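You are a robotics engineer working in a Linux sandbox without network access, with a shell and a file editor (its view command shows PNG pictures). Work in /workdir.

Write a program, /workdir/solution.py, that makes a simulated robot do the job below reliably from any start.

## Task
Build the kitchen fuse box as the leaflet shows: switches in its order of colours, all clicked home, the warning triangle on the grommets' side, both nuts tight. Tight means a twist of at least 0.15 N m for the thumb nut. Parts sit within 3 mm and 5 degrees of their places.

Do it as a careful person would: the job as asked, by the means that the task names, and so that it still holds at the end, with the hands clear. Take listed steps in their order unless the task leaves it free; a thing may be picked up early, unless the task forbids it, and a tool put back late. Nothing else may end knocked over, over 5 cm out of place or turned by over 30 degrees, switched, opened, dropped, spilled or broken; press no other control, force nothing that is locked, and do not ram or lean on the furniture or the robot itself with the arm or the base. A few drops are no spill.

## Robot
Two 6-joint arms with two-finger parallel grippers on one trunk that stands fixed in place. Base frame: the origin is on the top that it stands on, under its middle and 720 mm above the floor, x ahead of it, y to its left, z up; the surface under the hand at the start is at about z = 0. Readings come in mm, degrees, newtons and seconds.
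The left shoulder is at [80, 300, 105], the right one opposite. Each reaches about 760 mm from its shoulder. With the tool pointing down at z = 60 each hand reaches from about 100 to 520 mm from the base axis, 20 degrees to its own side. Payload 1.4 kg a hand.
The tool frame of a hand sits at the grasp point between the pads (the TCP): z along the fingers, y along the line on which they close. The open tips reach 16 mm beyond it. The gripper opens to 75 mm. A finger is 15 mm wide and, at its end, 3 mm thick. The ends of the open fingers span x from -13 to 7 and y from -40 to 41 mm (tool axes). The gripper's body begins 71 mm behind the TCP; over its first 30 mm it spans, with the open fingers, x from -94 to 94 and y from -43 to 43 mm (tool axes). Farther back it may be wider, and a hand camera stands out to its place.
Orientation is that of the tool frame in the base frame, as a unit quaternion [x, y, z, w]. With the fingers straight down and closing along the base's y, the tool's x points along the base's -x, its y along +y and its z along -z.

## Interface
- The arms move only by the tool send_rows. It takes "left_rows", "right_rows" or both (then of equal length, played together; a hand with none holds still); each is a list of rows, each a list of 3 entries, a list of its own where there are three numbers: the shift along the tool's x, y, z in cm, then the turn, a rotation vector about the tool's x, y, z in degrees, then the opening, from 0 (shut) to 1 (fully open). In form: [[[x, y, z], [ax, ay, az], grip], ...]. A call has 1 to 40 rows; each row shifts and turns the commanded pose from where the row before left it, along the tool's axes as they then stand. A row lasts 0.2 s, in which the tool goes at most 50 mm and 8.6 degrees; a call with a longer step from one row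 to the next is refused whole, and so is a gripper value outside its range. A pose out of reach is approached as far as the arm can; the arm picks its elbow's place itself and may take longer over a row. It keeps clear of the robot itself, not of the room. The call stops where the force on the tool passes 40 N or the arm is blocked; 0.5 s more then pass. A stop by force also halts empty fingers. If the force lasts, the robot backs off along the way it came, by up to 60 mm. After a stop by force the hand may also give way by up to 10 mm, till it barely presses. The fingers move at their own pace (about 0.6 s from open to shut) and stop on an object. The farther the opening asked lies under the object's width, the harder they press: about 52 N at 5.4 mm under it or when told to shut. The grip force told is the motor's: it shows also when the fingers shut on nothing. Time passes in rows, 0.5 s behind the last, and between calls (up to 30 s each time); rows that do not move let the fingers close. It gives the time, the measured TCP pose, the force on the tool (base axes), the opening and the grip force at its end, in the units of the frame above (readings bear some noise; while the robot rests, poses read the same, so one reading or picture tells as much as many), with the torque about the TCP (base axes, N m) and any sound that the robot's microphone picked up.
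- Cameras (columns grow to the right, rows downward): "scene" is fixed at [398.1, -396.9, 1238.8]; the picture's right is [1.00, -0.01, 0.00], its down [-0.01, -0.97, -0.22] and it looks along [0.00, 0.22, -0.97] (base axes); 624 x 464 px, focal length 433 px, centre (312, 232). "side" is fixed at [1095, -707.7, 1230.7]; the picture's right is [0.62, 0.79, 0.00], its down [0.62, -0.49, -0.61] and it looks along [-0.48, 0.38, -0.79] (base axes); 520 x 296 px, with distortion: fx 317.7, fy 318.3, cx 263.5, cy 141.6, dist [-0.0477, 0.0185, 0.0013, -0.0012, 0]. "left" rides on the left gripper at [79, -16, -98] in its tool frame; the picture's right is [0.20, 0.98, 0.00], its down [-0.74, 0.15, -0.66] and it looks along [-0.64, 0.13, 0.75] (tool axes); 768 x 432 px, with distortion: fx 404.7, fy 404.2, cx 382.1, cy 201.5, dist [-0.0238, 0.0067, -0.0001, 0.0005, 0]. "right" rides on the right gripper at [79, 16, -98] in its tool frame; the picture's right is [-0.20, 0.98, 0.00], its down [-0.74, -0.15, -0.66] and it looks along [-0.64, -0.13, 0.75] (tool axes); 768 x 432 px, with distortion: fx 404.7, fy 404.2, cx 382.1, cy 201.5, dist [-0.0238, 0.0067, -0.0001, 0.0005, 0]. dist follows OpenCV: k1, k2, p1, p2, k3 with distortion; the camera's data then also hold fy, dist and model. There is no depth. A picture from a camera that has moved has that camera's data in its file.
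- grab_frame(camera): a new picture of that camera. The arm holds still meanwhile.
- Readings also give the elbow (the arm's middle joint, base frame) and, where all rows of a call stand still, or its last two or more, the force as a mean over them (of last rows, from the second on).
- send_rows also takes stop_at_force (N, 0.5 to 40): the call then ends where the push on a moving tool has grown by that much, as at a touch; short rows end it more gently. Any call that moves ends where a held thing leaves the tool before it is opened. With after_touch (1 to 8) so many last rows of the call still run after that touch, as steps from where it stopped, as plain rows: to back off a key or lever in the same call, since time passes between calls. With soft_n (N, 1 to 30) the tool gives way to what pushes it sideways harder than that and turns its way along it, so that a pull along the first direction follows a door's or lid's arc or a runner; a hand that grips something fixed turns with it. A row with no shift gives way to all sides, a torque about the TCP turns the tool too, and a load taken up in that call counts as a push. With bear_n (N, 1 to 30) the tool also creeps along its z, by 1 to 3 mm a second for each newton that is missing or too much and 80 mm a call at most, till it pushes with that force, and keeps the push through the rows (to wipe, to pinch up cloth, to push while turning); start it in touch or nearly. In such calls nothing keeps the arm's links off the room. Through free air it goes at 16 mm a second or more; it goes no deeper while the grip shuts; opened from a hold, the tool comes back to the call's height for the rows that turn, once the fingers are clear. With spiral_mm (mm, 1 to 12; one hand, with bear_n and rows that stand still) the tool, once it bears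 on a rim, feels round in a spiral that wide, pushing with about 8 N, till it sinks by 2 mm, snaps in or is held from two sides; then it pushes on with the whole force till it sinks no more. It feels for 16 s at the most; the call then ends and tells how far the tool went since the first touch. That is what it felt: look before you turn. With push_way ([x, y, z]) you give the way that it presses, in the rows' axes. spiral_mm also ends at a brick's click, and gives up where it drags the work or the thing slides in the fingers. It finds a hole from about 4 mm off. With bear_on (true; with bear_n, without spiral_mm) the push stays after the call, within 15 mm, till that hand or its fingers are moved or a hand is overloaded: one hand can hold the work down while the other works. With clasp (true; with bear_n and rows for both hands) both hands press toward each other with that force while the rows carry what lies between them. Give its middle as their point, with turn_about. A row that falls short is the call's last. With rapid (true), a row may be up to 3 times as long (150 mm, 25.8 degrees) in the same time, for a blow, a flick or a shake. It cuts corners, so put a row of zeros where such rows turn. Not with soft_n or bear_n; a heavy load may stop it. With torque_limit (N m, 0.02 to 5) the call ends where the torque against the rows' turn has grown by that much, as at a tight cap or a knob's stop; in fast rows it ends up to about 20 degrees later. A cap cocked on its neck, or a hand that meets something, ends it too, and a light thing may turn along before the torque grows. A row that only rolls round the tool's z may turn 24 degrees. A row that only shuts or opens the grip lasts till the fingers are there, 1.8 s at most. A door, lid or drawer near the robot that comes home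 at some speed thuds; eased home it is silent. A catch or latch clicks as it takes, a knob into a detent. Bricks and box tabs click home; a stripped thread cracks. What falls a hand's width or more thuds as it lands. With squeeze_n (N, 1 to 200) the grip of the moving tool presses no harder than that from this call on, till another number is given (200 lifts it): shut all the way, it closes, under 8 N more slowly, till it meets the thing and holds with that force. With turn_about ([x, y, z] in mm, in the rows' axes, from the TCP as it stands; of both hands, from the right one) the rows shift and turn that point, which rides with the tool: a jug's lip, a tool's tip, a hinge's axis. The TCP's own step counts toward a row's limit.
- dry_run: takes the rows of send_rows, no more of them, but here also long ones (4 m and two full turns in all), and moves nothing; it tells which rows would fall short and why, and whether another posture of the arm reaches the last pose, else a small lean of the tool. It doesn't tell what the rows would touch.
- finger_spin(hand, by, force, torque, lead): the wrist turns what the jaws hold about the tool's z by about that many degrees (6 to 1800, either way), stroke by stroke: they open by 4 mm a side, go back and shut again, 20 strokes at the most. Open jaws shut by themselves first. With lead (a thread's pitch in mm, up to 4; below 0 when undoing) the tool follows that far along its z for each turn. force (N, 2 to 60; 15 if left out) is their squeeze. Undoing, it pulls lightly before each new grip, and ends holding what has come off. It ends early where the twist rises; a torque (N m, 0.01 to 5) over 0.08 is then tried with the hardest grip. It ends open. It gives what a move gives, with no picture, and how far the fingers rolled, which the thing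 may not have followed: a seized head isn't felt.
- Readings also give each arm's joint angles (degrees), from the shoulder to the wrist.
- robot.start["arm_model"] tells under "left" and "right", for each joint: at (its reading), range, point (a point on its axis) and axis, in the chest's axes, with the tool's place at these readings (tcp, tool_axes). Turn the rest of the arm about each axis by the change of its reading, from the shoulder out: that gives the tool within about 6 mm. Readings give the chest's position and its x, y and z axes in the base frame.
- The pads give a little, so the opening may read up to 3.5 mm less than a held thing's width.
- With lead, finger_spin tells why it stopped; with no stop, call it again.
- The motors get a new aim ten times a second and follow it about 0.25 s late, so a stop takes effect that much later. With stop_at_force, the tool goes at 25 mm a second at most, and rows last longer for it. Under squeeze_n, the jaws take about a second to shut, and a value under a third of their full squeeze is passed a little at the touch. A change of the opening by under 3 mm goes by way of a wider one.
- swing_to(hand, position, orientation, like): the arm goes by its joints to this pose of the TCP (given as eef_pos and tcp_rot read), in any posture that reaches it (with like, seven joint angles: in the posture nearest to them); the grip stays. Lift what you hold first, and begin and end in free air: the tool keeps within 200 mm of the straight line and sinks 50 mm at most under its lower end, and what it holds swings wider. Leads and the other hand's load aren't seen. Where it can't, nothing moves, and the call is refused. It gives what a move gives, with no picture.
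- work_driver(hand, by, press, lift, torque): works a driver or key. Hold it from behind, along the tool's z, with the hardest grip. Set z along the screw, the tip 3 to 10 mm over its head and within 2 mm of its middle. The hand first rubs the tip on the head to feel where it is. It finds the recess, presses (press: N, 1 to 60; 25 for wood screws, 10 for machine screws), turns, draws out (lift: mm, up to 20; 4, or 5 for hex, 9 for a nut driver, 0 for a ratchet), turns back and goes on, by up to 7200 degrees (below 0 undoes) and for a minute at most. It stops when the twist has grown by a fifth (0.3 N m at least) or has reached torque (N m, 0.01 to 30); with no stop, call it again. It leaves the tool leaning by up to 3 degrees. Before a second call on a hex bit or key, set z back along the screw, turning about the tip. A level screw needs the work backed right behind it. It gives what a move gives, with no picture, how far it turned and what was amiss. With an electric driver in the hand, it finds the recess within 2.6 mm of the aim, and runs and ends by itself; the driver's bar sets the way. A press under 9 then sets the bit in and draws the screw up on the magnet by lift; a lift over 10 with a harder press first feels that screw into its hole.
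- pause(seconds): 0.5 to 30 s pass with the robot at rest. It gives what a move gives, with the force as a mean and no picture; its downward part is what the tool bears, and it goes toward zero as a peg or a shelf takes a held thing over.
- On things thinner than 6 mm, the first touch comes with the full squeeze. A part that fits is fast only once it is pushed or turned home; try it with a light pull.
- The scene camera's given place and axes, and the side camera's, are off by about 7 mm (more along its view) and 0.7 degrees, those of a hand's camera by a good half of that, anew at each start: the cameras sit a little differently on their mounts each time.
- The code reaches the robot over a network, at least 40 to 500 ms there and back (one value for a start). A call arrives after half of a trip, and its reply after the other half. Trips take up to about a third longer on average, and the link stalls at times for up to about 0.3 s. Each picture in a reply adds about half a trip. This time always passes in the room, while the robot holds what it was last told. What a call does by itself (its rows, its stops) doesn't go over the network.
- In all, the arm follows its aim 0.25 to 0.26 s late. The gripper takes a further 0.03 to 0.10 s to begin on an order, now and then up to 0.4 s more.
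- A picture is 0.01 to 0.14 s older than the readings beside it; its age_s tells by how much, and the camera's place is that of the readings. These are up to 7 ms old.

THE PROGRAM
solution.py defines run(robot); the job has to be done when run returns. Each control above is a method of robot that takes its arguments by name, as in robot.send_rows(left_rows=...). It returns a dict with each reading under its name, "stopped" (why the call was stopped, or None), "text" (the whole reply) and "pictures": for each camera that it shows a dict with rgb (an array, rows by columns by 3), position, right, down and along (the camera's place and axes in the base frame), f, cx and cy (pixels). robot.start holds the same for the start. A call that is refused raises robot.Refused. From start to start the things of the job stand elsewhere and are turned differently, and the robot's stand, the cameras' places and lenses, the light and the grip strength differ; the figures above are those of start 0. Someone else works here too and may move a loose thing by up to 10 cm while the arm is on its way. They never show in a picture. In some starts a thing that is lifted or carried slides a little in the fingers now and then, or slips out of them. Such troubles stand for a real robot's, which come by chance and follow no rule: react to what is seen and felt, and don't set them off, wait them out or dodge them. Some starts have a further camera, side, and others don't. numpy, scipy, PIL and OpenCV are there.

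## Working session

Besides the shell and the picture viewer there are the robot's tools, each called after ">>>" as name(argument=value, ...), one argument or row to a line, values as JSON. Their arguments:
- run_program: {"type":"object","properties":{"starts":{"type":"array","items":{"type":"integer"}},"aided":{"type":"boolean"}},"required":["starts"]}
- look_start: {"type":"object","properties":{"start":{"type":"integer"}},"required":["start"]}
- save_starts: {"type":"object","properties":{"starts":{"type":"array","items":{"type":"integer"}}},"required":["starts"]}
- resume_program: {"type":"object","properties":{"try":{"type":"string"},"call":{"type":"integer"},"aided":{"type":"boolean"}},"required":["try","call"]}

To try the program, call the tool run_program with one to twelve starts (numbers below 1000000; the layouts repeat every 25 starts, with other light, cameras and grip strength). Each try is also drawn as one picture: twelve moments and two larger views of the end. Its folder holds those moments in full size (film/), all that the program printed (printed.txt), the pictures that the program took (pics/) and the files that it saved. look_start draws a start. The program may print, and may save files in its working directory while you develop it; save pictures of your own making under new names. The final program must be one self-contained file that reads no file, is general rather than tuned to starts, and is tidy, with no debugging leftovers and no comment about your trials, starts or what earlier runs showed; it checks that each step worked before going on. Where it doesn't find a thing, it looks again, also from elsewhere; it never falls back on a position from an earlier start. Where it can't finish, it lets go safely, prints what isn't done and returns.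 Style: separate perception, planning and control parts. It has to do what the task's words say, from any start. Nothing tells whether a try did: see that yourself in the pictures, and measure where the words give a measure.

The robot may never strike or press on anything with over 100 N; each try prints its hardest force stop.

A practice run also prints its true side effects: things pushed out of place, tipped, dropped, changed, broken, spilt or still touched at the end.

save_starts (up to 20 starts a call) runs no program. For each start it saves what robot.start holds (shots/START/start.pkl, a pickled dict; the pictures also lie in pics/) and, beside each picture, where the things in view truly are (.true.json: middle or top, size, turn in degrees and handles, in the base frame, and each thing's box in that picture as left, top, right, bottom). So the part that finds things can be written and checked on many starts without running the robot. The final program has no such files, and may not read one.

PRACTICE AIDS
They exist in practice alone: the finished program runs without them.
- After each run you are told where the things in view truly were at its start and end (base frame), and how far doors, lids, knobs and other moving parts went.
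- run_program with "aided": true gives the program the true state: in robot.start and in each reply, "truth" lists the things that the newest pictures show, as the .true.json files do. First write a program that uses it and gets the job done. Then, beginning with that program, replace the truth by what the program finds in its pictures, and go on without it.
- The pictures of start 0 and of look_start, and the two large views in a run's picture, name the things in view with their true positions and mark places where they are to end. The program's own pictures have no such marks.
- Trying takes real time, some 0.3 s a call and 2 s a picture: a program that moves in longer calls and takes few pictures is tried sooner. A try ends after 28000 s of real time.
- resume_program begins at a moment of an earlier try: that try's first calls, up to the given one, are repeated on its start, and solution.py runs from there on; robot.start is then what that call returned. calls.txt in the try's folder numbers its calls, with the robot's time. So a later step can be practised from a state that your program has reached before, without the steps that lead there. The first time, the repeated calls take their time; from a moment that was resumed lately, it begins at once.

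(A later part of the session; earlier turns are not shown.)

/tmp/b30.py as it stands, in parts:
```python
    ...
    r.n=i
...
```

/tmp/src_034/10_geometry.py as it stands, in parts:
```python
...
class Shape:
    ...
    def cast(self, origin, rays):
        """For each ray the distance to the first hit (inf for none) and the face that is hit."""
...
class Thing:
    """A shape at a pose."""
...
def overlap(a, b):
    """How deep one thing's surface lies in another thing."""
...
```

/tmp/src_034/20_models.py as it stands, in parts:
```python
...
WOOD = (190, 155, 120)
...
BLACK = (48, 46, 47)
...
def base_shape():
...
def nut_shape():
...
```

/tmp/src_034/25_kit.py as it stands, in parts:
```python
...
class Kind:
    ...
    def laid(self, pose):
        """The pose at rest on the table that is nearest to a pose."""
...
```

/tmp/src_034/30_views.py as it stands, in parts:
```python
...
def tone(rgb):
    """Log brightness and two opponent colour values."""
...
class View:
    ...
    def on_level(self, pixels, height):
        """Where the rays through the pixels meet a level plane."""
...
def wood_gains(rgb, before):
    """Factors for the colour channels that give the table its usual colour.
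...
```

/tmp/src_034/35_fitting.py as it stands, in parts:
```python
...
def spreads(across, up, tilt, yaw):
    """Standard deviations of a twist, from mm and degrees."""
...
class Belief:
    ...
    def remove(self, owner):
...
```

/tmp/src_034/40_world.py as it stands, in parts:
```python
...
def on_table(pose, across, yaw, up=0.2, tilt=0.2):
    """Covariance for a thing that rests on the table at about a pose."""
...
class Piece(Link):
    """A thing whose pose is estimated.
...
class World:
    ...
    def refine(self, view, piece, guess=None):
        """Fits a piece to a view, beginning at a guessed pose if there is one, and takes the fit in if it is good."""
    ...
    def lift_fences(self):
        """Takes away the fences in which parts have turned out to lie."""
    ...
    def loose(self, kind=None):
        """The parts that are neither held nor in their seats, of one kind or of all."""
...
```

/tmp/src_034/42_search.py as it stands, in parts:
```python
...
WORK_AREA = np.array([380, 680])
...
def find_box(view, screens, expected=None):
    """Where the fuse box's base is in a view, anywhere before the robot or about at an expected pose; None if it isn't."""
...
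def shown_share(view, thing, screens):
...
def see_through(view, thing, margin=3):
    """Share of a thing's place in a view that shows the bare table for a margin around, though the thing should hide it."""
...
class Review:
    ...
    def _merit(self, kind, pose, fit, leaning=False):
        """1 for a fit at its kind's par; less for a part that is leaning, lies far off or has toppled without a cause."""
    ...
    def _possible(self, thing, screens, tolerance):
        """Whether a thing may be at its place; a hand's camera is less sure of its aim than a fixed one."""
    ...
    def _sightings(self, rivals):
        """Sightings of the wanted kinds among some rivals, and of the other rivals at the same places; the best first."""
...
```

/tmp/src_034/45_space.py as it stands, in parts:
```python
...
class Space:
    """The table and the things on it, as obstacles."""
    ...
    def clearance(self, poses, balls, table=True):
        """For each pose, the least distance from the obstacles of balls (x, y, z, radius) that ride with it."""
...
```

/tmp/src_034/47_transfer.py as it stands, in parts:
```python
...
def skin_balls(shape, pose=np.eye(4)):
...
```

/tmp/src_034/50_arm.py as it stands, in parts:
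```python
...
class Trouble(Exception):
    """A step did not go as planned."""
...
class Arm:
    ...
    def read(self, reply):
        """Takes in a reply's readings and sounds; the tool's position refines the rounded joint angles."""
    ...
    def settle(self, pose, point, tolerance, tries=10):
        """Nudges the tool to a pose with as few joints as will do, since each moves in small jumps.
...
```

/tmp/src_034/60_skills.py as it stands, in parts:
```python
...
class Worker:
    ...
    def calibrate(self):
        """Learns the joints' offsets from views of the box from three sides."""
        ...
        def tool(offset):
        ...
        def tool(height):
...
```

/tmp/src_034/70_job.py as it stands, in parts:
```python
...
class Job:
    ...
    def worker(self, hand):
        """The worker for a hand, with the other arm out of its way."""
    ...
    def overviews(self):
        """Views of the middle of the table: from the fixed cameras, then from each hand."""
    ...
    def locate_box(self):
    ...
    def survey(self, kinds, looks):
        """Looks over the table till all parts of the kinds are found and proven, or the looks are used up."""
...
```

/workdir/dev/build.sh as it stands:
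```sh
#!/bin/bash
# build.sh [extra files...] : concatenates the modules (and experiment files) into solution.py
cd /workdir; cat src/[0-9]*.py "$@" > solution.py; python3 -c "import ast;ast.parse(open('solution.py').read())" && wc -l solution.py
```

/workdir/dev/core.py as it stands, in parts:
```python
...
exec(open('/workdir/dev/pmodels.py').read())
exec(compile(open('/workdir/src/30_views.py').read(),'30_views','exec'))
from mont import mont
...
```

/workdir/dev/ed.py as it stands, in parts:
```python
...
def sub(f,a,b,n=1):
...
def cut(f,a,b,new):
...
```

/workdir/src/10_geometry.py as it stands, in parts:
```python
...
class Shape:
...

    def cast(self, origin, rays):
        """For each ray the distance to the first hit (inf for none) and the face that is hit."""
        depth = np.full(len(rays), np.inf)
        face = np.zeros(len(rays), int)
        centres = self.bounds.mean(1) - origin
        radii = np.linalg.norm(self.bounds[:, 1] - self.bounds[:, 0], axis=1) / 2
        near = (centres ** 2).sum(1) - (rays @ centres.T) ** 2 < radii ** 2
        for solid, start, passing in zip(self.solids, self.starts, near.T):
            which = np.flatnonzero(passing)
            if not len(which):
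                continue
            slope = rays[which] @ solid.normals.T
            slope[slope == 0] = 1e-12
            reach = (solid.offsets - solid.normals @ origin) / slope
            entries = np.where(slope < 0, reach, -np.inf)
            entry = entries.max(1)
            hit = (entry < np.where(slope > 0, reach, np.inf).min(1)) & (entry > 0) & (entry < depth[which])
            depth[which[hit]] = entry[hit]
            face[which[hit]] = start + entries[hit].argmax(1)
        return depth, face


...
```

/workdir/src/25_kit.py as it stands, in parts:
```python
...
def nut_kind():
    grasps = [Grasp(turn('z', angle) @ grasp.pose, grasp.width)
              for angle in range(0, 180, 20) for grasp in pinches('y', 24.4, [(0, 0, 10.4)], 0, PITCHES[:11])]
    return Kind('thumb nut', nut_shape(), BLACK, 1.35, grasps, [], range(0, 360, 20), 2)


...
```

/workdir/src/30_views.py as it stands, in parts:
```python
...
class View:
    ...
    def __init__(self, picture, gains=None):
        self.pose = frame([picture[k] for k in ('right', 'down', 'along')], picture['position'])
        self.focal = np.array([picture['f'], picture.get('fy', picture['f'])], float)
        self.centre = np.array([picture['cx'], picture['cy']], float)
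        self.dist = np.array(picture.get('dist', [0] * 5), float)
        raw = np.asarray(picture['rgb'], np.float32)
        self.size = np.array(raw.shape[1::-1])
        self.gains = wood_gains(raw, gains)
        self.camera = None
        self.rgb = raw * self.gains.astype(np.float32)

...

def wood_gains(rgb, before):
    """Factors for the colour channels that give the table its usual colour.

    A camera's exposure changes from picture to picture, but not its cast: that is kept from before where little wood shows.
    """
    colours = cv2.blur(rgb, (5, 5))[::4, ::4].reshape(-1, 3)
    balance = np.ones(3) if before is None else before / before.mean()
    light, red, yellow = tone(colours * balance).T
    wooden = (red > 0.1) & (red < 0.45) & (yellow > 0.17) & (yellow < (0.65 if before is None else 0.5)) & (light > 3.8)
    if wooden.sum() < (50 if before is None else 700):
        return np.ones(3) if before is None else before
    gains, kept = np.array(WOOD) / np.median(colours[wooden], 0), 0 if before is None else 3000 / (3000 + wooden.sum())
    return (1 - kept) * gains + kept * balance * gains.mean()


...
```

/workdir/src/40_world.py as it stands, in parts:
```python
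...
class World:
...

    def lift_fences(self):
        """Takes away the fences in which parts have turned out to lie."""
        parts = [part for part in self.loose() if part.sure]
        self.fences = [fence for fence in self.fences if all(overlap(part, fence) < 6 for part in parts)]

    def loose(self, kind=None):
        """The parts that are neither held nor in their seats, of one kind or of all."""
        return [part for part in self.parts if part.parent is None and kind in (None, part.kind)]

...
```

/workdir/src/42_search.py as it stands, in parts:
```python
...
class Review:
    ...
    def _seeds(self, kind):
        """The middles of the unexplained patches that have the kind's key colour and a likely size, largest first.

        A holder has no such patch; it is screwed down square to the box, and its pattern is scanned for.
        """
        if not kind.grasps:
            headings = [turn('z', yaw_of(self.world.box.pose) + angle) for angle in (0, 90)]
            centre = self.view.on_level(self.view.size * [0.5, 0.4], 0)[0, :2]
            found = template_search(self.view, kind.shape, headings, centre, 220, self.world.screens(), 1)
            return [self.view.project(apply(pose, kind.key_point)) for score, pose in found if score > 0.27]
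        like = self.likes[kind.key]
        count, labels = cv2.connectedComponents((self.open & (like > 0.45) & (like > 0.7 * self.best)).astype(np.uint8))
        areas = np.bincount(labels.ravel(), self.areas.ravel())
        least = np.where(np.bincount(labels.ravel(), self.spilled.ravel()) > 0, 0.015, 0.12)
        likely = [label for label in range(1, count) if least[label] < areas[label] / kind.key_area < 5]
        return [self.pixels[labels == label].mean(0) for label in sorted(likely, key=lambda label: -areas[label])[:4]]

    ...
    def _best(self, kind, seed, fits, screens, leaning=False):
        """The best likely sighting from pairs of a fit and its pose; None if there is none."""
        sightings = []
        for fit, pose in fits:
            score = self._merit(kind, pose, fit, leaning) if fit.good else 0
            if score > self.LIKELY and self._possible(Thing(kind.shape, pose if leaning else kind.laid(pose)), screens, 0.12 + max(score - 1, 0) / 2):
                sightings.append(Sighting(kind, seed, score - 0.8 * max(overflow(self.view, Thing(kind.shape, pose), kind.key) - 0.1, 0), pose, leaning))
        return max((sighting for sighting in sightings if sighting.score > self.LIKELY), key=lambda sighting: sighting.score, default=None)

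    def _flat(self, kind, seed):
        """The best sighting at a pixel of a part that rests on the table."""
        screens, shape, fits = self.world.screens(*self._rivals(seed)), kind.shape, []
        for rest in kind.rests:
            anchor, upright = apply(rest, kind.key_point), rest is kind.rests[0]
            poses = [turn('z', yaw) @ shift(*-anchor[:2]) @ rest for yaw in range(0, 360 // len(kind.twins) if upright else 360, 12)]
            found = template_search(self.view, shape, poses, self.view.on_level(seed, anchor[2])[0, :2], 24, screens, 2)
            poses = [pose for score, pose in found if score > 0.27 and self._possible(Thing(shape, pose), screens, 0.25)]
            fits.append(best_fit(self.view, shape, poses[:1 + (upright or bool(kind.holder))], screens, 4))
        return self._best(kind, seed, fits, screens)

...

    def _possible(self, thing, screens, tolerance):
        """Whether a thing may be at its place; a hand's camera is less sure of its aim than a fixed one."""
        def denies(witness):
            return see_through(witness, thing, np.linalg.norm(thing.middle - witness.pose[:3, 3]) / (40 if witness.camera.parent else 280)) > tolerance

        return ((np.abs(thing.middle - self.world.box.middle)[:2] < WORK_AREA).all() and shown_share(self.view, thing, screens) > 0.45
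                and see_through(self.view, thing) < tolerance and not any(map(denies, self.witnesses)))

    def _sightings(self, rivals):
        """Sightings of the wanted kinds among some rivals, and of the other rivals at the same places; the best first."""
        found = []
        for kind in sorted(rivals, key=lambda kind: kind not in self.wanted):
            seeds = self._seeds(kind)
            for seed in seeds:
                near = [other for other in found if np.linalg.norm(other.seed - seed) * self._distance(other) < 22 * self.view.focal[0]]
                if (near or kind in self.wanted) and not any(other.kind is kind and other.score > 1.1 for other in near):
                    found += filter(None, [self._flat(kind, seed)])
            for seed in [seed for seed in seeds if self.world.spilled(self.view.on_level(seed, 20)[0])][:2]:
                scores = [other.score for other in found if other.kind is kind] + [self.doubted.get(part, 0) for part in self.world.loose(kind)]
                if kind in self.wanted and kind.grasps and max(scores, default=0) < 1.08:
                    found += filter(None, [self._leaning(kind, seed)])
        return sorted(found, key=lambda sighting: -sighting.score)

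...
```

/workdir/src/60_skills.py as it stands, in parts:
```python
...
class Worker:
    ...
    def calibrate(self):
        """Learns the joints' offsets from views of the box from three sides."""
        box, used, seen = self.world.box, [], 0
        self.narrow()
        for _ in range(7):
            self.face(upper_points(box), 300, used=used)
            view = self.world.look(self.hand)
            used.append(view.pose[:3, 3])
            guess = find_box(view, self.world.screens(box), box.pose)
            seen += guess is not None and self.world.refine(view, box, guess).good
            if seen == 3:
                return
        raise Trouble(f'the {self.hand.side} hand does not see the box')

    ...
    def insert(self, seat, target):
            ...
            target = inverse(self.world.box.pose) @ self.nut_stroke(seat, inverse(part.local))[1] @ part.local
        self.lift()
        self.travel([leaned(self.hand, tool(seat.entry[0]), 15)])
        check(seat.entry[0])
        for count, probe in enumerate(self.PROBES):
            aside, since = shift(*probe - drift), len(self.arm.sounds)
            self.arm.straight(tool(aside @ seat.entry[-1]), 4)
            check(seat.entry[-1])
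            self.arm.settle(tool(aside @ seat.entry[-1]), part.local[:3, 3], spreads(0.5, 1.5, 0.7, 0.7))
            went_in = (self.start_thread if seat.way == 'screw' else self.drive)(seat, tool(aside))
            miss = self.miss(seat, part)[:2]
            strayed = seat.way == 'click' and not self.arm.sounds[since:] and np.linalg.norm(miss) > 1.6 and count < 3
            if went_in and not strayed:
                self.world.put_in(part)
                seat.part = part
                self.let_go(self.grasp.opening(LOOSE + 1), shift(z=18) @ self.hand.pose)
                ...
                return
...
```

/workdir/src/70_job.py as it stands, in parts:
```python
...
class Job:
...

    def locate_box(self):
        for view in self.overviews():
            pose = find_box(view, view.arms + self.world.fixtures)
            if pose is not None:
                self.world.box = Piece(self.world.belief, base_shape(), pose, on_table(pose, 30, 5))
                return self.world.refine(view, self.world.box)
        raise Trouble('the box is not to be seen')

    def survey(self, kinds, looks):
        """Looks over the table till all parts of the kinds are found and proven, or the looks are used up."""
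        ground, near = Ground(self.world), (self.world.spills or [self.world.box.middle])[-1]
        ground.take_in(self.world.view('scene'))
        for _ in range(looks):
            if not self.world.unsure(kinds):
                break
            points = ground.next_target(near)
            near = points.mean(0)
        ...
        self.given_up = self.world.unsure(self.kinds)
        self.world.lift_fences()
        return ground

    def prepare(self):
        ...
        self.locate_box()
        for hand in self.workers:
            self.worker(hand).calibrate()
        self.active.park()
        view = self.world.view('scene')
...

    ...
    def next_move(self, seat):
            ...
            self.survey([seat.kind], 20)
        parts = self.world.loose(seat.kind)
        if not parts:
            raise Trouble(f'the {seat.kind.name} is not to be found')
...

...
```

View /workdir/view/c46.png

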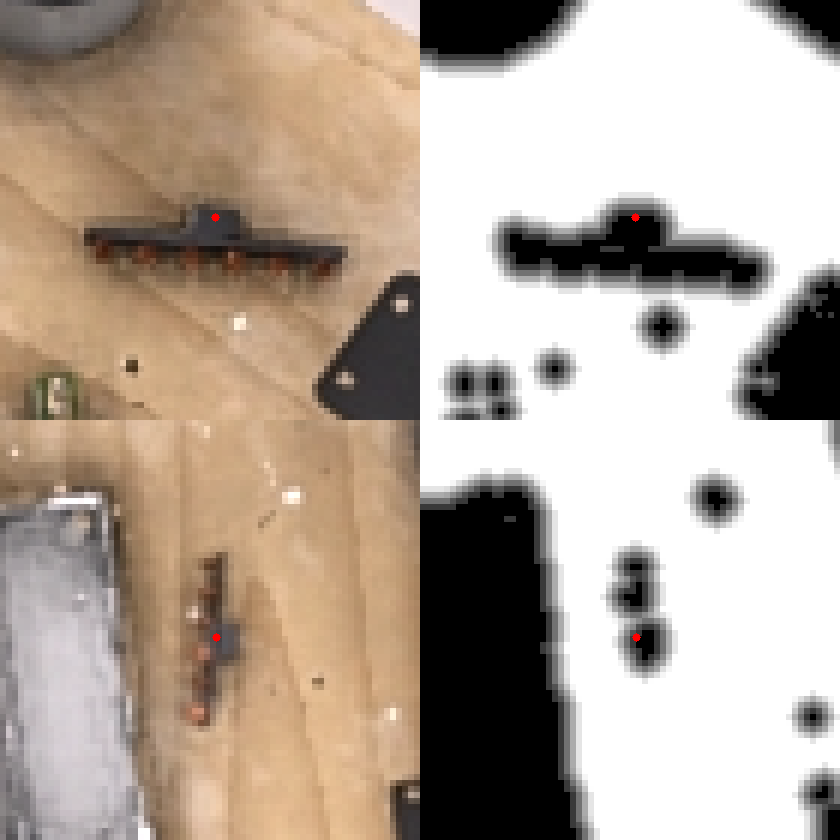

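```bash
cd /workdir; sed -n 385,432p runs/034_start27/trace.txt | cut -c1-210; echo; sed -n 372,412p runs/034_start46/trace.txt | grep -v "fit box\|fit None" | cut -c1-210; echo; sed -n 186,208p runs/034_start53/trace.txt | cut -c1-200
```

```text
    [667 t=1523] fit surge cartridge edges 0.78 of 82, colours 0.95 [ 0.32 -1.38  4.1  -0.79 -0.7  -0.04]  est-true [-0.8  1.4  0.3] yaw -0.1 tilt 0
  [667 t=1523] MISS surge cartridge True True [ 0.02 -0.62  1.39 -0.74 -1.21 -0.33]
[667 t=1523] === seat 14 fuse box cover wall 1854 robot 1660
  [670 t=1535] take fuse box cover [ 552. -510.   34.] right slant 33 width 54.4 play 0.0 at [-6.26  0.   69.64]
    [673 t=1541] fit fuse box cover edges 0.67 of 450, colours 0.97 [ 0.33  0.49 -0.62 -0.13  0.08  0.1 ]  est-true [ 1.7  2.7 -0.4] yaw 0.2 tilt 0
    [676 t=1550] fit fuse box cover edges 0.06 of 382, colours 0.71 [-0.04 -2.62 -0.03 -0.02 -0.02 10.28] BAD est-true [ 40.8 -31.8  -0.5] yaw 2.3 tilt 0
Trying again, as the fuse box cover is not seen where it was.
  [677 t=1554] take fuse box cover [ 552. -511.   34.] right slant 33 width 54.4 play 0.0 at [-31.26   0.    69.64]
    [680 t=1561] fit fuse box cover edges 0.39 of 447, colours 0.69 [ -0.6  -19.51  -1.04  -0.13  -0.02  -2.47]  est-true [ 24.1 -41.3  -0.7] yaw -0.1 tilt 0
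    [683 t=1570] fit fuse box cover edges 0.38 of 446, colours 0.73 [ 0.39  0.52 -1.03  0.1   0.19  0.05]  est-true [ 24.8 -41.9  -0.8] yaw -0.1 tilt 0
    [683 t=1570] FORGET fuse box cover [ 536. -521.   33.] 1.17
    [683 t=1570] ADD fuse box cover [ 513. -480.   34.] [0. 0. 1.] 1.23  est-true [ 2.3 -1.1 -0.2] yaw -0.0 tilt 0
Trying again, as the fuse box cover is not seen where it was.
  [684 t=1574] survey 7 []
    [685 t=1574] target [ 513. -487.   15.]
  [689 t=1584] surveyed, missing [] wall 1904 robot 1705
  [689 t=1584] take fuse box cover [ 512. -477.   34.] right slant 11 width 54.4 play 0.0 at [-27.19   0.    71.29]
    [692 t=1589] fit fuse box cover edges 0.57 of 546, colours 0.93 [-0.51 -0.18 -0.92 -0.13  0.06 -0.1 ]  est-true [ 0.4  2.  -0.5] yaw -0.2 tilt 0
    [695 t=1598] fit fuse box cover edges 0.65 of 428, colours 0.96 [ 1.46  1.07 -0.64  0.28  0.04  0.04]  est-true [ 1.4  1.4 -0.6] yaw -0.1 tilt 0
    settled 0.43 [698 t=1604] off  F [-0.8, -0.2, 0.1] w 66.7 []
    settled 0.80 [700 t=1608] off  F [-2.2, 0.5, -1.3] w 66.7 []
  [701 t=1610] width 54.1
  [701 t=1610] insert
    [705 t=1620] fit fuse box cover edges 0.72 of 398, colours 0.96 [ 0.96 -0.24 -0.2   0.26 -0.1  -0.32]  est-true [0.8 0.8 0.1] yaw 0.5 tilt 13
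    [707 t=1626] fit box edges 0.09 of 55, colours 0.62 [ 0.15 -0.2   0.13 -0.01 -0.03 -0.01] BAD 
    [707 t=1626] fit fuse box cover edges 0.63 of 380, colours 0.98 [ 15.63  -0.42   7.3   -0.71 -13.56   0.6 ]  est-true [-0.9 -2.4 -0.4] yaw 0.6 tilt 13
    settled 50.25 [717 t=1644] off [-7.67 25.12 31.21  4.69  0.61  0.35] F [3.0, -0.1, 2.0] w 54.1 []
    push 4 [719 t=1650] off [-10.45  24.93  31.     4.93   2.57   0.6 ] F [0.0, -1.5, -4.8] w 54.1 []
    push 8 [720 t=1652] off [-10.47  24.64  30.62   4.75   2.4    0.69] F [0.4, -0.8, 0.2] w 54.1 []
    [722 t=1654] fit fuse box cover edges 0.43 of 325, colours 0.98 [ 16.59  -1.52   6.84  -1.49 -16.08  -0.47]  est-true [ 0.2 -0.7 -2.7] yaw 0.2 tilt 15
Trying again, as something is in the way of the fuse box cover.
  [724 t=1660] set down at [ 140. -560.    0.] [0. 0. 1.]
    [728 t=1673] fit fuse box cover edges 0.50 of 375, colours 0.92 [ 11.74   0.57   6.06   0.84 -10.3   -0.62]  est-true [ 2.4  0.7 -2. ] yaw 0.2 tilt 11
    settled 0.53 [729 t=1676] off  F [-0.1, -0.1, -2.5] w 54.1 []
    push 3 [731 t=1680] off  F [-1.1, 1.0, -1.2] w 54.1 []
  [734 t=1685] take fuse box cover [ 139. -558.   34.] right slant 0 width 54.4 play 0.0 at [ 0.  -0.  71.5]
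    [738 t=1698] fit fuse box cover edges 0.44 of 400, colours 0.92 [-1.11 -0.16 -0.31 -0.1  -0.06  0.19]  est-true [ 1.4 -0.2 -0.3] yaw 0.5 tilt 0
    [741 t=1704] fit fuse box cover edges 0.43 of 433, colours 0.92 [-0.74  0.09 -0.74  0.25  0.06 -0.02]  est-true [ 0.6 -0.4 -0.5] yaw 0.4 tilt 0
    settled 0.86 [742 t=1706] off  F [-0.6, 0.2, -0.8] w 67.2 []
    settled 0.60 [743 t=1709] off  F [-0.3, 0.2, 0.4] w 67.2 []
  [744 t=1710] width 53.6
  [744 t=1710] insert
    [749 t=1727] fit fuse box cover edges 0.67 of 375, colours 0.97 [-0.46  0.17 -0.28 -0.12 -0.03 -0.01]  est-true [ 0.8  2.6 -0.4] yaw 0.3 tilt 5
    [751 t=1732] fit fuse box cover edges 0.59 of 364, colours 0.96 [-0.29  0.06 -0.01  0.02  0.2  -0.01]  est-true [0.7 2.1 0.1] yaw 0.1 tilt 0
    settled 0.81 [752 t=1734] off [-0.41 -0.13 21.24 -0.06  0.25 -0.09] F [-0.2, 0.3, -2.8] w 53.6 []
    push 4 [754 t=1740] off [-1.52 -0.3   0.74 -0.03  0.35  0.09] F [0.0, -0.7, -0.4] w 53.6 []
    push 8 [755 t=1742] off [-2.13 -0.22  0.3  -0.05  0.46  0.1 ] F [-0.1, 1.3, 4.2] w 53.6 []
    [757 t=1743] fit fuse box cover edges 0.65 of 327, colours 0.97 [-0.34  0.    0.01 -0.02 -0.02  0.01]  est-true [-0.3  3.6 -0.1] yaw 0.3 tilt 0

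  [636 t=1430] take busbar comb [ 190. -159.    5.] right slant 58 width 19.6 play 0.0 at [ 0.   13.56 27.29]
    [640 t=1441] fit busbar comb edges 0.53 of 286, colours 0.92 [-0.44 -0.34  0.74 -0.    0.38  0.  ]  est-true [-5.9 -2.6 -0.2] yaw -0.7 tilt 90
    [643 t=1448] fit busbar comb edges 0.86 of 191, colours 0.89 [ 0.23 -0.15 -1.04 -0.2   0.48  0.13]  est-true [-5.7 -1.  -0.3] yaw -0.2 tilt 90
    settled 0.38 [644 t=1450] off  F [-0.7, 0.7, -0.4] w 32.9 []
    settled 3.62 [649 t=1459] off  F [-2.5, -1.7, 4.2] w 33.0 []
  [650 t=1460] width 18.7
  [650 t=1460] insert
    [654 t=1470] fit busbar comb edges 0.59 of 199, colours 0.93 [  0.34 -10.9    5.92 -11.4    0.21  -0.78]  est-true [-6.2 -2.4  5.3] yaw 0.2 tilt 45
    [656 t=1474] fit busbar comb edges 0.59 of 199, colours 0.94 [ 0.06  0.58  1.38  0.31 -0.14  0.23]  est-true [-4.9 -3.   7.4] yaw 0.1 tilt 35
    settled 2.58 [666 t=1490] off [ 0.31  1.29 14.77  0.36  0.37 -0.08] F [-0.8, 2.3, 0.9] w 18.6 []
    push 4 [668 t=1494] off [-1.59  1.07 11.93  0.98  0.98 -0.41] F [-1.0, -1.1, 2.0] w 18.6 []
    push 8 [669 t=1496] off [-1.46 -0.44 10.56  0.72  0.79 -0.29] F [0.9, -1.1, 5.1] w 18.6 []
    [671 t=1497] fit busbar comb edges 0.54 of 198, colours 0.94 [ 0.31 -0.88 -1.8  -0.13 -0.21 -0.24]  est-true [-4.6 -3.3  5.5] yaw -0.0 tilt 38
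    [673 t=1500] fit busbar comb edges 0.58 of 208, colours 0.96 [ 0.32 -0.66 -0.46 -2.66 -0.36  0.02]  est-true [-4.8 -2.4  4.7] yaw -0.2 tilt 36
    settled 0.92 [676 t=1505] off [ 1.45 -0.66 14.37  0.56 -0.22 -0.25] F [-0.1, -2.5, -1.2] w 18.6 []
    push 4 [678 t=1510] off [-3.77  0.73 10.72  1.11  1.55 -0.11] F [1.3, 3.5, 2.4] w 18.6 []
    push 8 [679 t=1511] off [-2.61  1.01  9.38  0.85  1.3  -0.2 ] F [0.2, 1.4, 6.1] w 18.6 []
    [681 t=1513] fit busbar comb edges 0.56 of 200, colours 0.94 [ 0.11 -0.01 -1.46  2.47  0.05 -0.01]  est-true [-3.9 -2.7  4.3] yaw 0.4 tilt 36
    [683 t=1515] fit busbar comb edges 0.60 of 198, colours 0.96 [ 0.15 -0.3  -0.15 -1.46 -0.05  0.02]  est-true [-4.1 -2.8  3.5] yaw -0.3 tilt 36
    settled 0.69 [689 t=1525] off [ 2.31 -0.84 12.13  0.12  0.48  0.17] F [-0.4, -0.4, -0.8] w 18.6 []
    push 4 [691 t=1529] off [ 1.63 -0.02  9.31  0.58  1.21 -0.21] F [1.2, -2.9, 0.3] w 18.6 []
    push 8 [692 t=1531] off [ 1.89 -0.89  8.01 -0.35  0.99 -0.28] F [1.1, -0.6, 6.3] w 18.6 []
    [694 t=1532] fit busbar comb edges 0.56 of 198, colours 0.97 [ 0.27 -0.25  0.73 -2.26 -0.47  0.23]  est-true [-4.1 -2.5  4.8] yaw 0.5 tilt 36
    [696 t=1535] fit busbar comb edges 0.57 of 208, colours 0.95 [ 0.    0.4  -0.23  1.77 -0.08 -0.02]  est-true [-3.9 -2.7  3.6] yaw -0.3 tilt 33
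    settled 0.72 [697 t=1537] off [ 0.31 -2.04 13.06 -0.4  -0.21 -0.24] F [-0.7, -0.4, -0.1] w 18.6 []
    push 4 [699 t=1542] off [-0.69  1.85  9.21  1.64  1.11 -0.46] F [0.7, -1.4, 2.2] w 18.6 []
    push 8 [700 t=1544] off [-0.03  1.22  7.99  1.31  0.99 -0.5 ] F [0.5, -1.3, 4.8] w 18.6 []
    [702 t=1545] fit busbar comb edges 0.54 of 200, colours 0.93 [ 0.06 -0.32 -1.    1.87 -0.17 -0.04]  est-true [-4.6 -2.4  3.4] yaw -0.0 tilt 38
    [704 t=1547] fit busbar comb edges 0.61 of 199, colours 0.97 [-0.17 -0.13 -0.72  0.39 -0.16 -0.02]  est-true [-2.9 -2.4  2.2] yaw -0.2 tilt 38
    settled 1.09 [709 t=1556] off [ 2.27 -2.95 13.36  0.18 -0.21 -0.02] F [-0.2, -1.2, -0.6] w 18.6 []
    push 4 [711 t=1560] off [ 0.25 -1.94  7.32  0.29  1.13 -0.09] F [0.0, -1.9, 1.6] w 18.6 []
    push 8 [712 t=1562] off [ 0.42 -3.37  5.87 -0.11  1.09 -0.08] F [0.5, -1.6, 5.7] w 18.6 []
    [714 t=1563] fit busbar comb edges 0.62 of 198, colours 0.97 [ 0.13 -0.35  0.39 -1.8  -0.2   0.1 ]  est-true [-4.5 -2.4  2.8] yaw 0.4 tilt 40
    [716 t=1566] fit busbar comb edges 0.61 of 197, colours 0.97 [ 0.12 -0.22  1.5  -2.87 -0.4   0.03]  est-true [-4.3 -2.7  4.4] yaw -0.2 tilt 37
    settled 0.83 [717 t=1568] off [ 0.89 -1.01 13.01  0.14  0.4  -0.24] F [-0.9, -0.3, -0.8] w 18.6 []
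    push 4 [719 t=1573] off [-1.41  1.81  9.4   0.76  1.56 -0.39] F [-0.2, -2.3, 0.9] w 18.6 []
    push 8 [720 t=1574] off [-1.51  0.4   8.3   0.45  1.4  -0.24] F [0.1, -2.0, 5.9] w 18.6 []
    [722 t=1576] fit busbar comb edges 0.61 of 198, colours 0.97 [ 0.07 -0.66  1.88 -5.35 -0.11  0.02]  est-true [-4.9 -3.2  6.1] yaw 0.3 tilt 36
Trying again, as the busbar comb does not go in.
  [724 t=1580] set down at [ 290.  -412.8    4.8] [0. 1. 0.]
    [729 t=1598] fit busbar comb edges 0.50 of 188, colours 0.66 [ 0.21 -0.48 -0.27 -1.96 -0.52  0.05]  est-true [-7.2 -1.3  0.5] yaw -3.2 tilt 60

    [302 t=661] fit surge protector base edges 0.74 of 135, colours 0.87 [-0.43  0.12 -0.15  0.03  0.54  0.13]  est-true [ 3.8 -5.  -0.7] yaw -0.3 tilt 0
  [302 t=661] MISS surge protector base True True [-0.42  0.12 -0.14 -0.26  0.06  0.07]
[302 t=661] === seat 6 black leakage switch wall 863 robot 717
  [302 t=661] take black leakage switch [565. 655.  40.] left slant 56 width 45 play 4.800000000000001 at [11.71  2.39 69.45]
    [306 t=679] fit black leakage switch edges 0.69 of 398, colours 0.94 [ 1.01 -0.91 -0.05  0.   -0.04  0.09]  est-true [ 6.1 -5.6 -1.3] yaw -0.7 tilt 0
    [309 t=687] fit black leakage switch edges 0.43 of 191, colours 0.96 [-1.94 -0.13  2.   -0.23 -0.06 -0.21]  est-true [ 7.4 -7.2 -1.1] yaw -0.9 tilt 0
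    settled 0.90 [310 t=689] off  F [2.3, 2.9, 0.3] w 61.9 []
    settled 1.06 [313 t=695] off  F [1.7, 2.7, 0.0] w 61.9 []
Trying again, as the fingers missed the black leakage switch.
  [316 t=701] take black leakage switch [566. 654.  40.] left slant 56 width 45 play 4.800000000000001 at [ 9.21  2.39 69.45]
    [319 t=714] fit black leakage switch edges 0.75 of 404, colours 0.92 [-0.06 -1.27 -0.55  0.17  0.1   3.06]  est-true [ 6.  -6.8 -1.1] yaw -0.8 tilt 0
    [322 t=722] fit black leakage switch edges 0.47 of 200, colours 0.96 [-1.89 -0.34  1.57 -0.3   0.15 -0.08]  est-true [ 7.  -7.8 -0.9] yaw -0.9 tilt 0
    settled 1.05 [324 t=726] off  F [-0.4, 0.2, 0.0] w 62.1 []
    settled 0.82 [328 t=733] off  F [4.5, 5.4, 1.7] w 62.1 []
Trying again, as the fingers missed the black leakage switch.
  [331 t=739] take black leakage switch [568. 654.  40.] left slant 45 width 35.4 play 8.8 at [ 0.   18.13 70.13]
    [334 t=749] fit black leakage switch edges 0.75 of 406, colours 0.94 [ 0.25 -0.47 -0.33 -0.13 -0.03  4.96]  est-true [ 5.9 -6.5 -1. ] yaw 0.1 tilt 0
Trying again, as there is no room for the fingers at the black leakage switch.
  [334 t=749] take black leakage switch [568. 654.  40.] left slant 66 width 45 play 0.0 at [10.51 -0.   67.68]
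    [337 t=757] fit black leakage switch edges 0.65 of 353, colours 0.96 [-0.46  0.81 -0.28  0.23 -0.17 -0.04]  est-true [ 6.5 -7.7 -1.1] yaw 0.0 tilt 0
    [340 t=766] fit black leakage switch edges 0.26 of 105, colours 0.94 [ 0.26  0.17  0.23  0.11 -0.12  6.24] BAD est-true [ 6.5 -7.7 -1.1] yaw 0.0 tilt 0
Trying again, as the black leakage switch is not seen where it was.
  [340 t=766] take black leakage switch [569. 653.  40.] left slant 66 width 45 play 0.0 at [13.01 -0.   67.68]
```

```bash
cd /workdir; cat src/50_arm.py
```

```text
# ======================================================================================================
# Control: one arm
# ======================================================================================================


class Trouble(Exception):
    """A step did not go as planned."""


# A fit or a plan that has too little to go on fails in its arithmetic; that is a setback like any other.
SETBACKS = (Trouble, ValueError, IndexError, cv2.error)


class Friction:
    """Learns how far each joint's aim has to lead it, by direction and load."""

    def __init__(self):
        self.factors = np.array([[0, -0.1, -0.1, -0.05, 0, 0], [0.6, 1.05, 1.05, 1.15, 1.15, 0.95],
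                                 [0, -0.045, 0, 0, 0, 0], [0, 0.14, 0.1, 0.2, 0, 0]]).T
        self.covariance = np.tile(np.diag([0.08, 0.25, 0.03, 0.04]) ** 2, (6, 1, 1))

    @staticmethod
    def features(directions, weight):
        load = weight - [0, 4.2, 5.2, 0.2, 0, 0]
        return np.stack([np.ones(6), directions, load, directions * load], 1)

    def lead(self, directions, weight):
        return (self.features(directions, weight) * self.factors).sum(1)

    def learn(self, directions, weight, lags):
        self.covariance += np.diag([0.01, 0.015, 0, 0]) ** 2
        for joint, features in enumerate(self.features(directions, weight)):
            if directions[joint]:
                link = self.covariance[joint] @ features
                gain = link / (features @ link + 0.18 ** 2)
                self.factors[joint] += gain * np.clip(lags[joint] - features @ self.factors[joint], -0.6, 0.6)
                self.covariance[joint] -= np.outer(gain, link)


class Arm:
    """Moves one arm by its joints, making up for their friction, their softness and a burden: a weight at a point of the tool."""

    STIFFNESS = np.array([80.0, 80.0, 80.0, 10.0, 10.0, 10.0])
    JUMP = np.array([0.09, 0.17, 0.17, 0.14, 0.12, 0.15])
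    NO_BURDEN = (0.0, PAD)

    def __init__(self, robot, hand):
        self.robot, self.hand, self.side, self.model = robot, hand, hand.side, hand.model
        self.grip, self.burden = 1.0, self.NO_BURDEN
        self.friction = Friction()
        self.reply, self.sounds, self.aim = robot.start, [], None
        self.regain_aim()

    def read(self, reply):
        """Takes in a reply's readings and sounds; the tool's position refines the rounded joint angles."""
        self.reply = reply
        self.sounds += re.findall('snap|pop', reply.get('heard') or '')
        joints = np.array(reply[self.side + '_joint angles'])[self.model.USED]
        tool = self.model.forward(joints)
        jacobian = tool[:3, :3] @ self.model.jacobian(joints)[:3]
        miss = np.array(reply[self.side + '_eef_pos']) - tool[:3, 3]
        self.hand.moved_to(joints + jacobian.T @ np.linalg.solve(jacobian @ jacobian.T + 6 * np.eye(3), miss))
        self.hand.opening = reply[self.side + '_grip_width']

    def clicked(self, since):
        """Whether, after so many sounds, a part has snapped home and not popped out again."""
        return self.sounds[since:][-1:] == ['snap']

    def rows(self, postures, start):
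        """Rows that take the commanded pose through the postures."""
        rows = []
        for pose in self.model.forward(np.clip(postures, *(self.model.limits + [0.7, -0.7]).T)):
            count = int(max(gap(start, pose)[0] / 48, gap(start, pose)[1] / 8.4)) + 1
            for remaining in range(count, 0, -1):
                step = to_twist(inverse(start) @ pose) / remaining
                rows.append([(step[:3] / 10).tolist(), np.degrees(step[3:]).tolist(), float(self.grip)])
                start = start @ from_twist(step)
        return rows

    def send(self, postures):
        rows = self.rows(postures, self.aim)
        for first in range(0, len(rows), 40):
            batch = rows[first:first + 40]
            try:
                reply = self.robot.send_rows(**{self.side + '_rows': batch})
            except self.robot.Refused as refusal:
                raise Trouble(f'a move was refused: {refusal}') from refusal
            for move, rotation, _ in batch:
                self.aim = self.aim @ from_twist(np.r_[np.array(move) * 10, np.radians(rotation)])
            self.read(reply)
            if reply['stopped'] or 'out of reach' in reply['text']:
                self.regain_aim()
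                raise Trouble(reply['stopped'] or 'the arm fell short')

    def regain_aim(self):
        """Gives the arm a known aim where it stands; rows only tell changes, so their small losses add up."""
        aim = self.model.forward(self.hand.joints + self.lead(self.hand.joints))
        try:
            self.read(self.robot.swing_to(hand=self.side, position=aim[:3, 3].tolist(), like=self.reply[self.side + '_joint angles'],
                                          orientation=Rotation.from_matrix(aim[:3, :3]).as_quat().tolist()))
        except self.robot.Refused:
            pass
        self.aim = aim

    def lead(self, joints, directions=0.0):
        return self.friction.lead(np.zeros(6) + directions, self.model.weight(joints)) - self.give(joints, *self.burden)

    def follow(self, postures, learn=True):
        """Goes through the postures and comes to rest at the last, with no pull left on the joints."""
        path = np.vstack([self.hand.joints, postures])
        directions = np.clip(np.diff(path, axis=0) / 0.03, -1, 1)
        aims = [joints + self.lead(joints, way) for joints, way in zip(path[1:], directions)]
        first = path[0] + self.lead(path[0], 0.8 * directions[0])
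        self.send([first] + aims + [aims[-1]] * 3 + [path[-1] + self.lead(path[-1])])
        if learn:
            run = path[-1] - path[max(0, len(path) - 5)]
            sure = (np.abs(run) > 0.5) & (run * directions[-1] >= np.abs(run))
            lags = aims[-1] + self.give(path[-1], *self.burden) - self.hand.joints
            self.friction.learn(np.where(sure, directions[-1], 0), self.model.weight(path[-1]), lags)

    def straight(self, pose, step=6.0, learn=True):
        """Moves the tool along a straight line to where it truly has the pose."""
        distance, angle = gap(self.hand.pose, pose)
        postures = [leaned(self.hand, stage, 15, 1.5) for stage in between(self.hand.pose, pose, int(max(distance, 3 * angle) / step) + 1)]
        if any(posture is None for posture in postures):
            raise Trouble('the pose is out of reach')
        self.follow(postures, learn)

    def settle(self, pose, point, tolerance, tries=10):
        """Nudges the tool to a pose with as few joints as will do, since each moves in small jumps.

        What counts is the error at a point of the tool's frame; the tolerance is a twist in the room's axes.
        """
        subsets, stuck = np.array(list(itertools.product([False, True], repeat=6))[1:]), np.zeros(6)
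        for attempt in range(tries + 1):
            here = self.hand.pose @ shift(*point)
            scale = np.kron(np.eye(2), here[:3, :3]) / tolerance[:, None]
            error = scale @ to_twist(inverse(here) @ pose @ shift(*point))
            if np.abs(error).max() < 1 + 0.05 * attempt or attempt == tries:
                return float(np.abs(error).max())
            jacobian = scale @ adjoint(shift(*np.negative(point))) @ self.model.jacobian(self.hand.joints)
            options = []
            for subset in subsets:
                step = np.zeros(6)
                step[subset] = np.linalg.lstsq(jacobian[:, subset], error, rcond=None)[0]
                step = np.sign(step) * np.maximum(np.abs(step), 1.3 * self.JUMP)
                options.append((((error - jacobian @ step) ** 2).sum() + ((jacobian * self.JUMP * subset) ** 2).sum(), step))
            step = min(options, key=lambda option: option[0])[1]
            start = self.hand.joints
            aim = start + step + self.lead(start, np.sign(step)) + np.where(stuck * step > 0, stuck, 0)
            kick = np.sign(step) * np.maximum(0.45 - np.abs(step), 0)
            self.send([aim + kick, aim, aim, start + step + self.lead(start)])
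            stayed = (self.hand.joints - start) * step < 0.3 * step ** 2
            stuck = np.where(step == 0, stuck, np.clip(stuck + 0.2 * np.sign(step), -0.8, 0.8) * stayed)

    def give(self, joints, force, point):
        """By how much the joints' aims must lie beyond a posture for a point of the tool to push down with a force."""
        force = -force * self.hand.pose_at(joints)[2, :3]
        torques = np.degrees(self.model.jacobian(joints)).T @ np.r_[force, np.cross(point, force)] / 1000
        return np.degrees(torques / self.STIFFNESS)

    def sweep(self, poses, force, point):
        """Goes through the poses while pushing down; gives the twist against a clockwise turn at the end, in N m."""
        path = np.vstack([self.hand.joints, self.hand.readings_for(poses)])
        directions = np.clip(np.diff(path, axis=0) / 0.1, -1, 1)
        aims = [joints + self.lead(joints, way) + self.give(joints, force, point) for joints, way in zip(path[1:], directions)]
        self.send(aims + [aims[-1]] * 2)
        return self.reply[self.side + '_moment'][2]

    def push(self, pose, force, point):
        """Pushes down with a point of the tool, which stands about at the pose; a tremor frees the joints' friction."""
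        joints = self.hand.readings_for(pose)
        aim = joints + self.give(joints, force, point)
        self.send([aim + self.lead(joints, way) for way in (0.7, -0.7, 0.7, -0.7, 0)])

    def relax(self):
        self.send([self.hand.joints + self.lead(self.hand.joints)] * 2)

    def set_grip(self, opening, squeeze=200):
        self.grip = float(np.clip(opening / FULL_OPENING, 0, 1))
        self.read(self.robot.send_rows(**{self.side + '_rows': [[[0, 0, 0], [0, 0, 0], self.grip]]}, squeeze_n=squeeze))
```

```bash
cd /workdir; export OMP_NUM_THREADS=1 OPENBLAS_NUM_THREADS=1; cat > /tmp/e1.py <<'E'
exec(open('/workdir/dev/ed.py').read())
sub('30_views',"self.gains = wood_gains(raw, gains)","self.gains = wood_gains(self, raw, gains)")
cut('30_views','def wood_gains(','def cast(','''def wood_gains(view, rgb, before):
    """Factors for the colour channels that give the table its usual colour.

    A camera's exposure changes from picture to picture, but not its cast: that is kept from before where little table shows.
    """
    pixels = np.stack(np.meshgrid(np.arange(0, view.size[0], 4), np.arange(0, view.size[1], 4)), -1)
    colours, ground = cv2.blur(rgb, (5, 5))[::4, ::4].reshape(-1, 3), view.on_level(pixels, 0)
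    balance = np.ones(3) if before is None else before / before.mean()
    light, red, yellow = tone(colours * balance).T
    wooden = (red > 0.1) & (red < 0.45) & (yellow > 0.17) & (yellow < (0.65 if before is None else 0.5)) & (light > 3.8)
    if wooden.sum() < (50 if before is None else 700):
        return np.ones(3) if before is None else before
    table = wooden & (np.abs(ground[:, :2] - [330, 0]) < [300, 800]).all(1)
    table = table if table.sum() > 50 else wooden
    exposure, gains = (np.array(WOOD) / np.median(colours[which], 0) for which in (wooden, table))
    kept = 0 if before is None else 3000 / (3000 + table.sum())
    return exposure.mean() * ((1 - kept) * gains / gains.mean() + kept * balance)


''')
cut('70_job','    def locate_box(','    def survey(','''    def locate_box(self):
        """Finds the box in an overview, and has both hands confirm it from close by."""
        world = self.world
        for view in self.overviews():
            pose = find_box(view, view.arms + world.fixtures)
            if pose is not None:
                world.box = Piece(world.belief, base_shape(), pose, on_table(pose, 30, 5))
                world.refine(view, world.box)
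                if all(self.worker(hand).calibrate() for hand in self.workers):
                    return
                world.belief.remove(world.box)
                world.box = None
        raise Trouble('the box is not to be seen')

''')
sub('70_job','''        for hand in self.workers:
            self.worker(hand).calibrate()
''','')
sub('60_skills','''from views of the box from three sides."""''','''from views of the box from three sides; tells whether the box is there."""''')
sub('60_skills','''            if seen == 3:
                return
        raise Trouble(f'the {self.hand.side} hand does not see the box')''','''            if seen == 3:
                break
        return seen > 1''')
cut('40_world','    def lift_fences(','    def loose(','''    def lift_fences(self):
        """Takes away the fences round each part that has turned out to lie in one."""
        parts = [part for part in self.loose() if part.sure and any(overlap(part, fence) > 4 for fence in self.fences)]
        self.fences = [fence for fence in self.fences if all(overlap(part, fence) < -12 for part in parts)]

''')
sub('70_job','''        self.world.lift_fences()
        return ground''','''        return ground''')
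sub('70_job','''        parts = self.world.loose(seat.kind)
''','''        self.world.lift_fences()
        parts = self.world.loose(seat.kind)
''')
sub('42_search','''            score = self._merit(kind, pose, fit, leaning) if fit.good else 0
            if score > self.LIKELY and self._possible(Thing(kind.shape, pose if leaning else kind.laid(pose)), screens, 0.12 + max(score - 1, 0) / 2):''',
'''            score = self._merit(kind, pose, fit, leaning) if fit.good else 0
            score -= 0.2 * (leaning and Space(screens).clearance(pose[None], skin_balls(kind.shape), False)[0] > 10)
            if score > self.LIKELY and self._possible(Thing(kind.shape, pose if leaning else kind.laid(pose)), screens, max(score - 1, 0)):''')
sub('42_search','''from pairs of a fit and its pose; None if there is none."""''','''from pairs of a fit and its pose, or None; a part is unlikely to lean on nothing."""''')
sub('42_search',"self._possible(Thing(shape, pose), screens, 0.25)","self._possible(Thing(shape, pose), screens, 0.3)")
cut('42_search','    def _possible(','    def _sightings(','''    def _possible(self, thing, screens, credit):
        """Whether a thing with some credit for its fit may be at its place; a hand's camera is less sure of its aim than a fixed one."""
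        def denies(witness):
            margin = np.linalg.norm(thing.middle - witness.pose[:3, 3]) / (40 if witness.camera.parent else 280)
            return see_through(witness, thing, margin + 30 * credit) > 0.12 + credit

        return ((np.abs(thing.middle - self.world.box.middle)[:2] < WORK_AREA).all() and shown_share(self.view, thing, screens) > 0.45
                and see_through(self.view, thing) < 0.12 + credit / 2 and not any(map(denies, self.witnesses)))

''')
sub('42_search','''        count, labels = cv2.connectedComponents((self.open & (like > 0.45) & (like > 0.7 * self.best)).astype(np.uint8))
        areas = np.bincount(labels.ravel(), self.areas.ravel())
''','''        keyed = self.open & (like > 0.45) & (like > 0.7 * self.best)
        for purity in (0.65, 0.8, 1):
            count, labels = cv2.connectedComponents(keyed.astype(np.uint8))
            areas = np.bincount(labels.ravel(), self.areas.ravel())
            keyed &= (areas[labels] < 5 * kind.key_area) | (like > purity)
''')
sub('42_search','''        A holder has no such patch; it is screwed''','''        Of a patch that is too large, only the purest part counts.
        A holder has no such patch; it is screwed''')
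sub('60_skills','''            self.arm.settle(tool(aside @ seat.entry[-1]), part.local[:3, 3], spreads(0.5, 1.5, 0.7, 0.7))
''','''            if self.arm.settle(tool(aside @ seat.entry[-1]), part.local[:3, 3], spreads(0.5, 1.5, 0.7, 0.7)) > 15:
                raise Trouble(f'the {part.kind.name} cannot be brought over its seat')
''')
sub('25_kit',"nut_shape(), BLACK, 1.35","nut_shape(), BLACK, 1.3")
E
python3 /tmp/e1.py; diff -r /tmp/src_034 src | grep -c '^[<>]'; dev/build.sh; python3 /tmp/b30.py; grep -h "settled" runs/034_*/trace.txt | grep "off \[" | awk '{print $2}' | sort -n | tail -8 | tr '\n' ' '; grep -n "def remove" -A12 src/35_fitting.py; cat dev/env.py | head -20
```

```text
73
3160 solution.py
scene [1.27 1.37 1.46]
0.58 [ 273.49 -183.66    0.  ] -90.00000000000001 edges 0.68 of 682, colours 0.82 True 1.5012745402107486 [ 9.81 -0.06 -1.4   1.18 -0.85  0.22]
0.56 [ 273.49 -183.66    0.  ] 90.0 edges 0.56 of 684, colours 0.68 True 1.2388706388998632 [-9.71 -0.88 -0.28 -0.89  0.9   0.54]
0.46 [ 273.49 -190.72    0.  ] 70.0 edges 0.35 of 662, colours 0.64 True 0.9937366281142717 [-2.58 -0.36 -0.58 -0.25 -0.67  8.17]
0.46 [ 273.49 -190.72    0.  ] 110.0 edges 0.40 of 683, colours 0.66 True 1.0680903870960694 [ -0.68  -3.5   -1.49  -1.32   0.92 -12.36]
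side [1.46 1.39 1.38]
0.33 [464.21 423.82   0.  ] -10.000000000000002 edges 0.36 of 610, colours 0.62 True 0.9747972628193391 [ 6.64 21.87  6.3  -4.63 -1.54  5.48]
0.32 [ 541.91 -226.04    0.  ] 180.0 edges 0.27 of 522, colours 0.57 False 0.8419330778587366 [ 1.42 15.57 -1.47 -0.49 -0.16 -2.33]
0.31 [464.21 423.82   0.  ] 170.0 edges 0.36 of 596, colours 0.65 True 1.0121640023813963 [ -5.94 -23.91   7.03   3.5    2.07   4.8 ]
0.31 [471.27 423.82   0.  ] 10.0 edges 0.33 of 622, colours 0.61 True 0.9412592349227911 [-5.09 20.51  5.27 -5.48  0.34 -8.4 ]
2.58 2.59 2.76 2.94 3.20 3.27 3.30 50.25 146:    def remove(self, owner):
147-        self.covariance = np.delete(np.delete(self.covariance, self.slots[owner], 0), self.slots.pop(owner), 1)
148-        self.slots = {other: slice(6 * index, 6 * index + 6) for index, other in enumerate(self.slots)}
149-
150-    def fade(self, owner, factors):
151-        slot = self.slots[owner]
152-        self.covariance[slot] *= factors[:, None]
153-        self.covariance[:, slot] *= factors
154-
155-    def loosen(self, owner, spread):
156-        """Adds a covariance matrix, or independent standard deviations."""
157-        slot = self.slots[owner]
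158-        self.covariance[slot, slot] += spread if np.ndim(spread) == 2 else np.diag(np.square(spread))
import sys,pickle,json,time,glob,os
sys.path.insert(0,'/workdir/dev')
for _f in sorted(glob.glob('/workdir/src/[0-9]*.py')): exec(compile(open(_f).read(),_f,'exec'))
from mont import mont
np.set_printoptions(precision=2,suppress=True,linewidth=200)
_s=open('/workdir/dev/core.py').read(); exec(_s[_s.index('def toview'):])
def start(s): return pickle.load(open(f'/workdir/shots/{s}/start.pkl','rb'))
def truth(s): return json.load(open(f'/workdir/shots/{s}/pics/000_scene.true.json'))['things']
```

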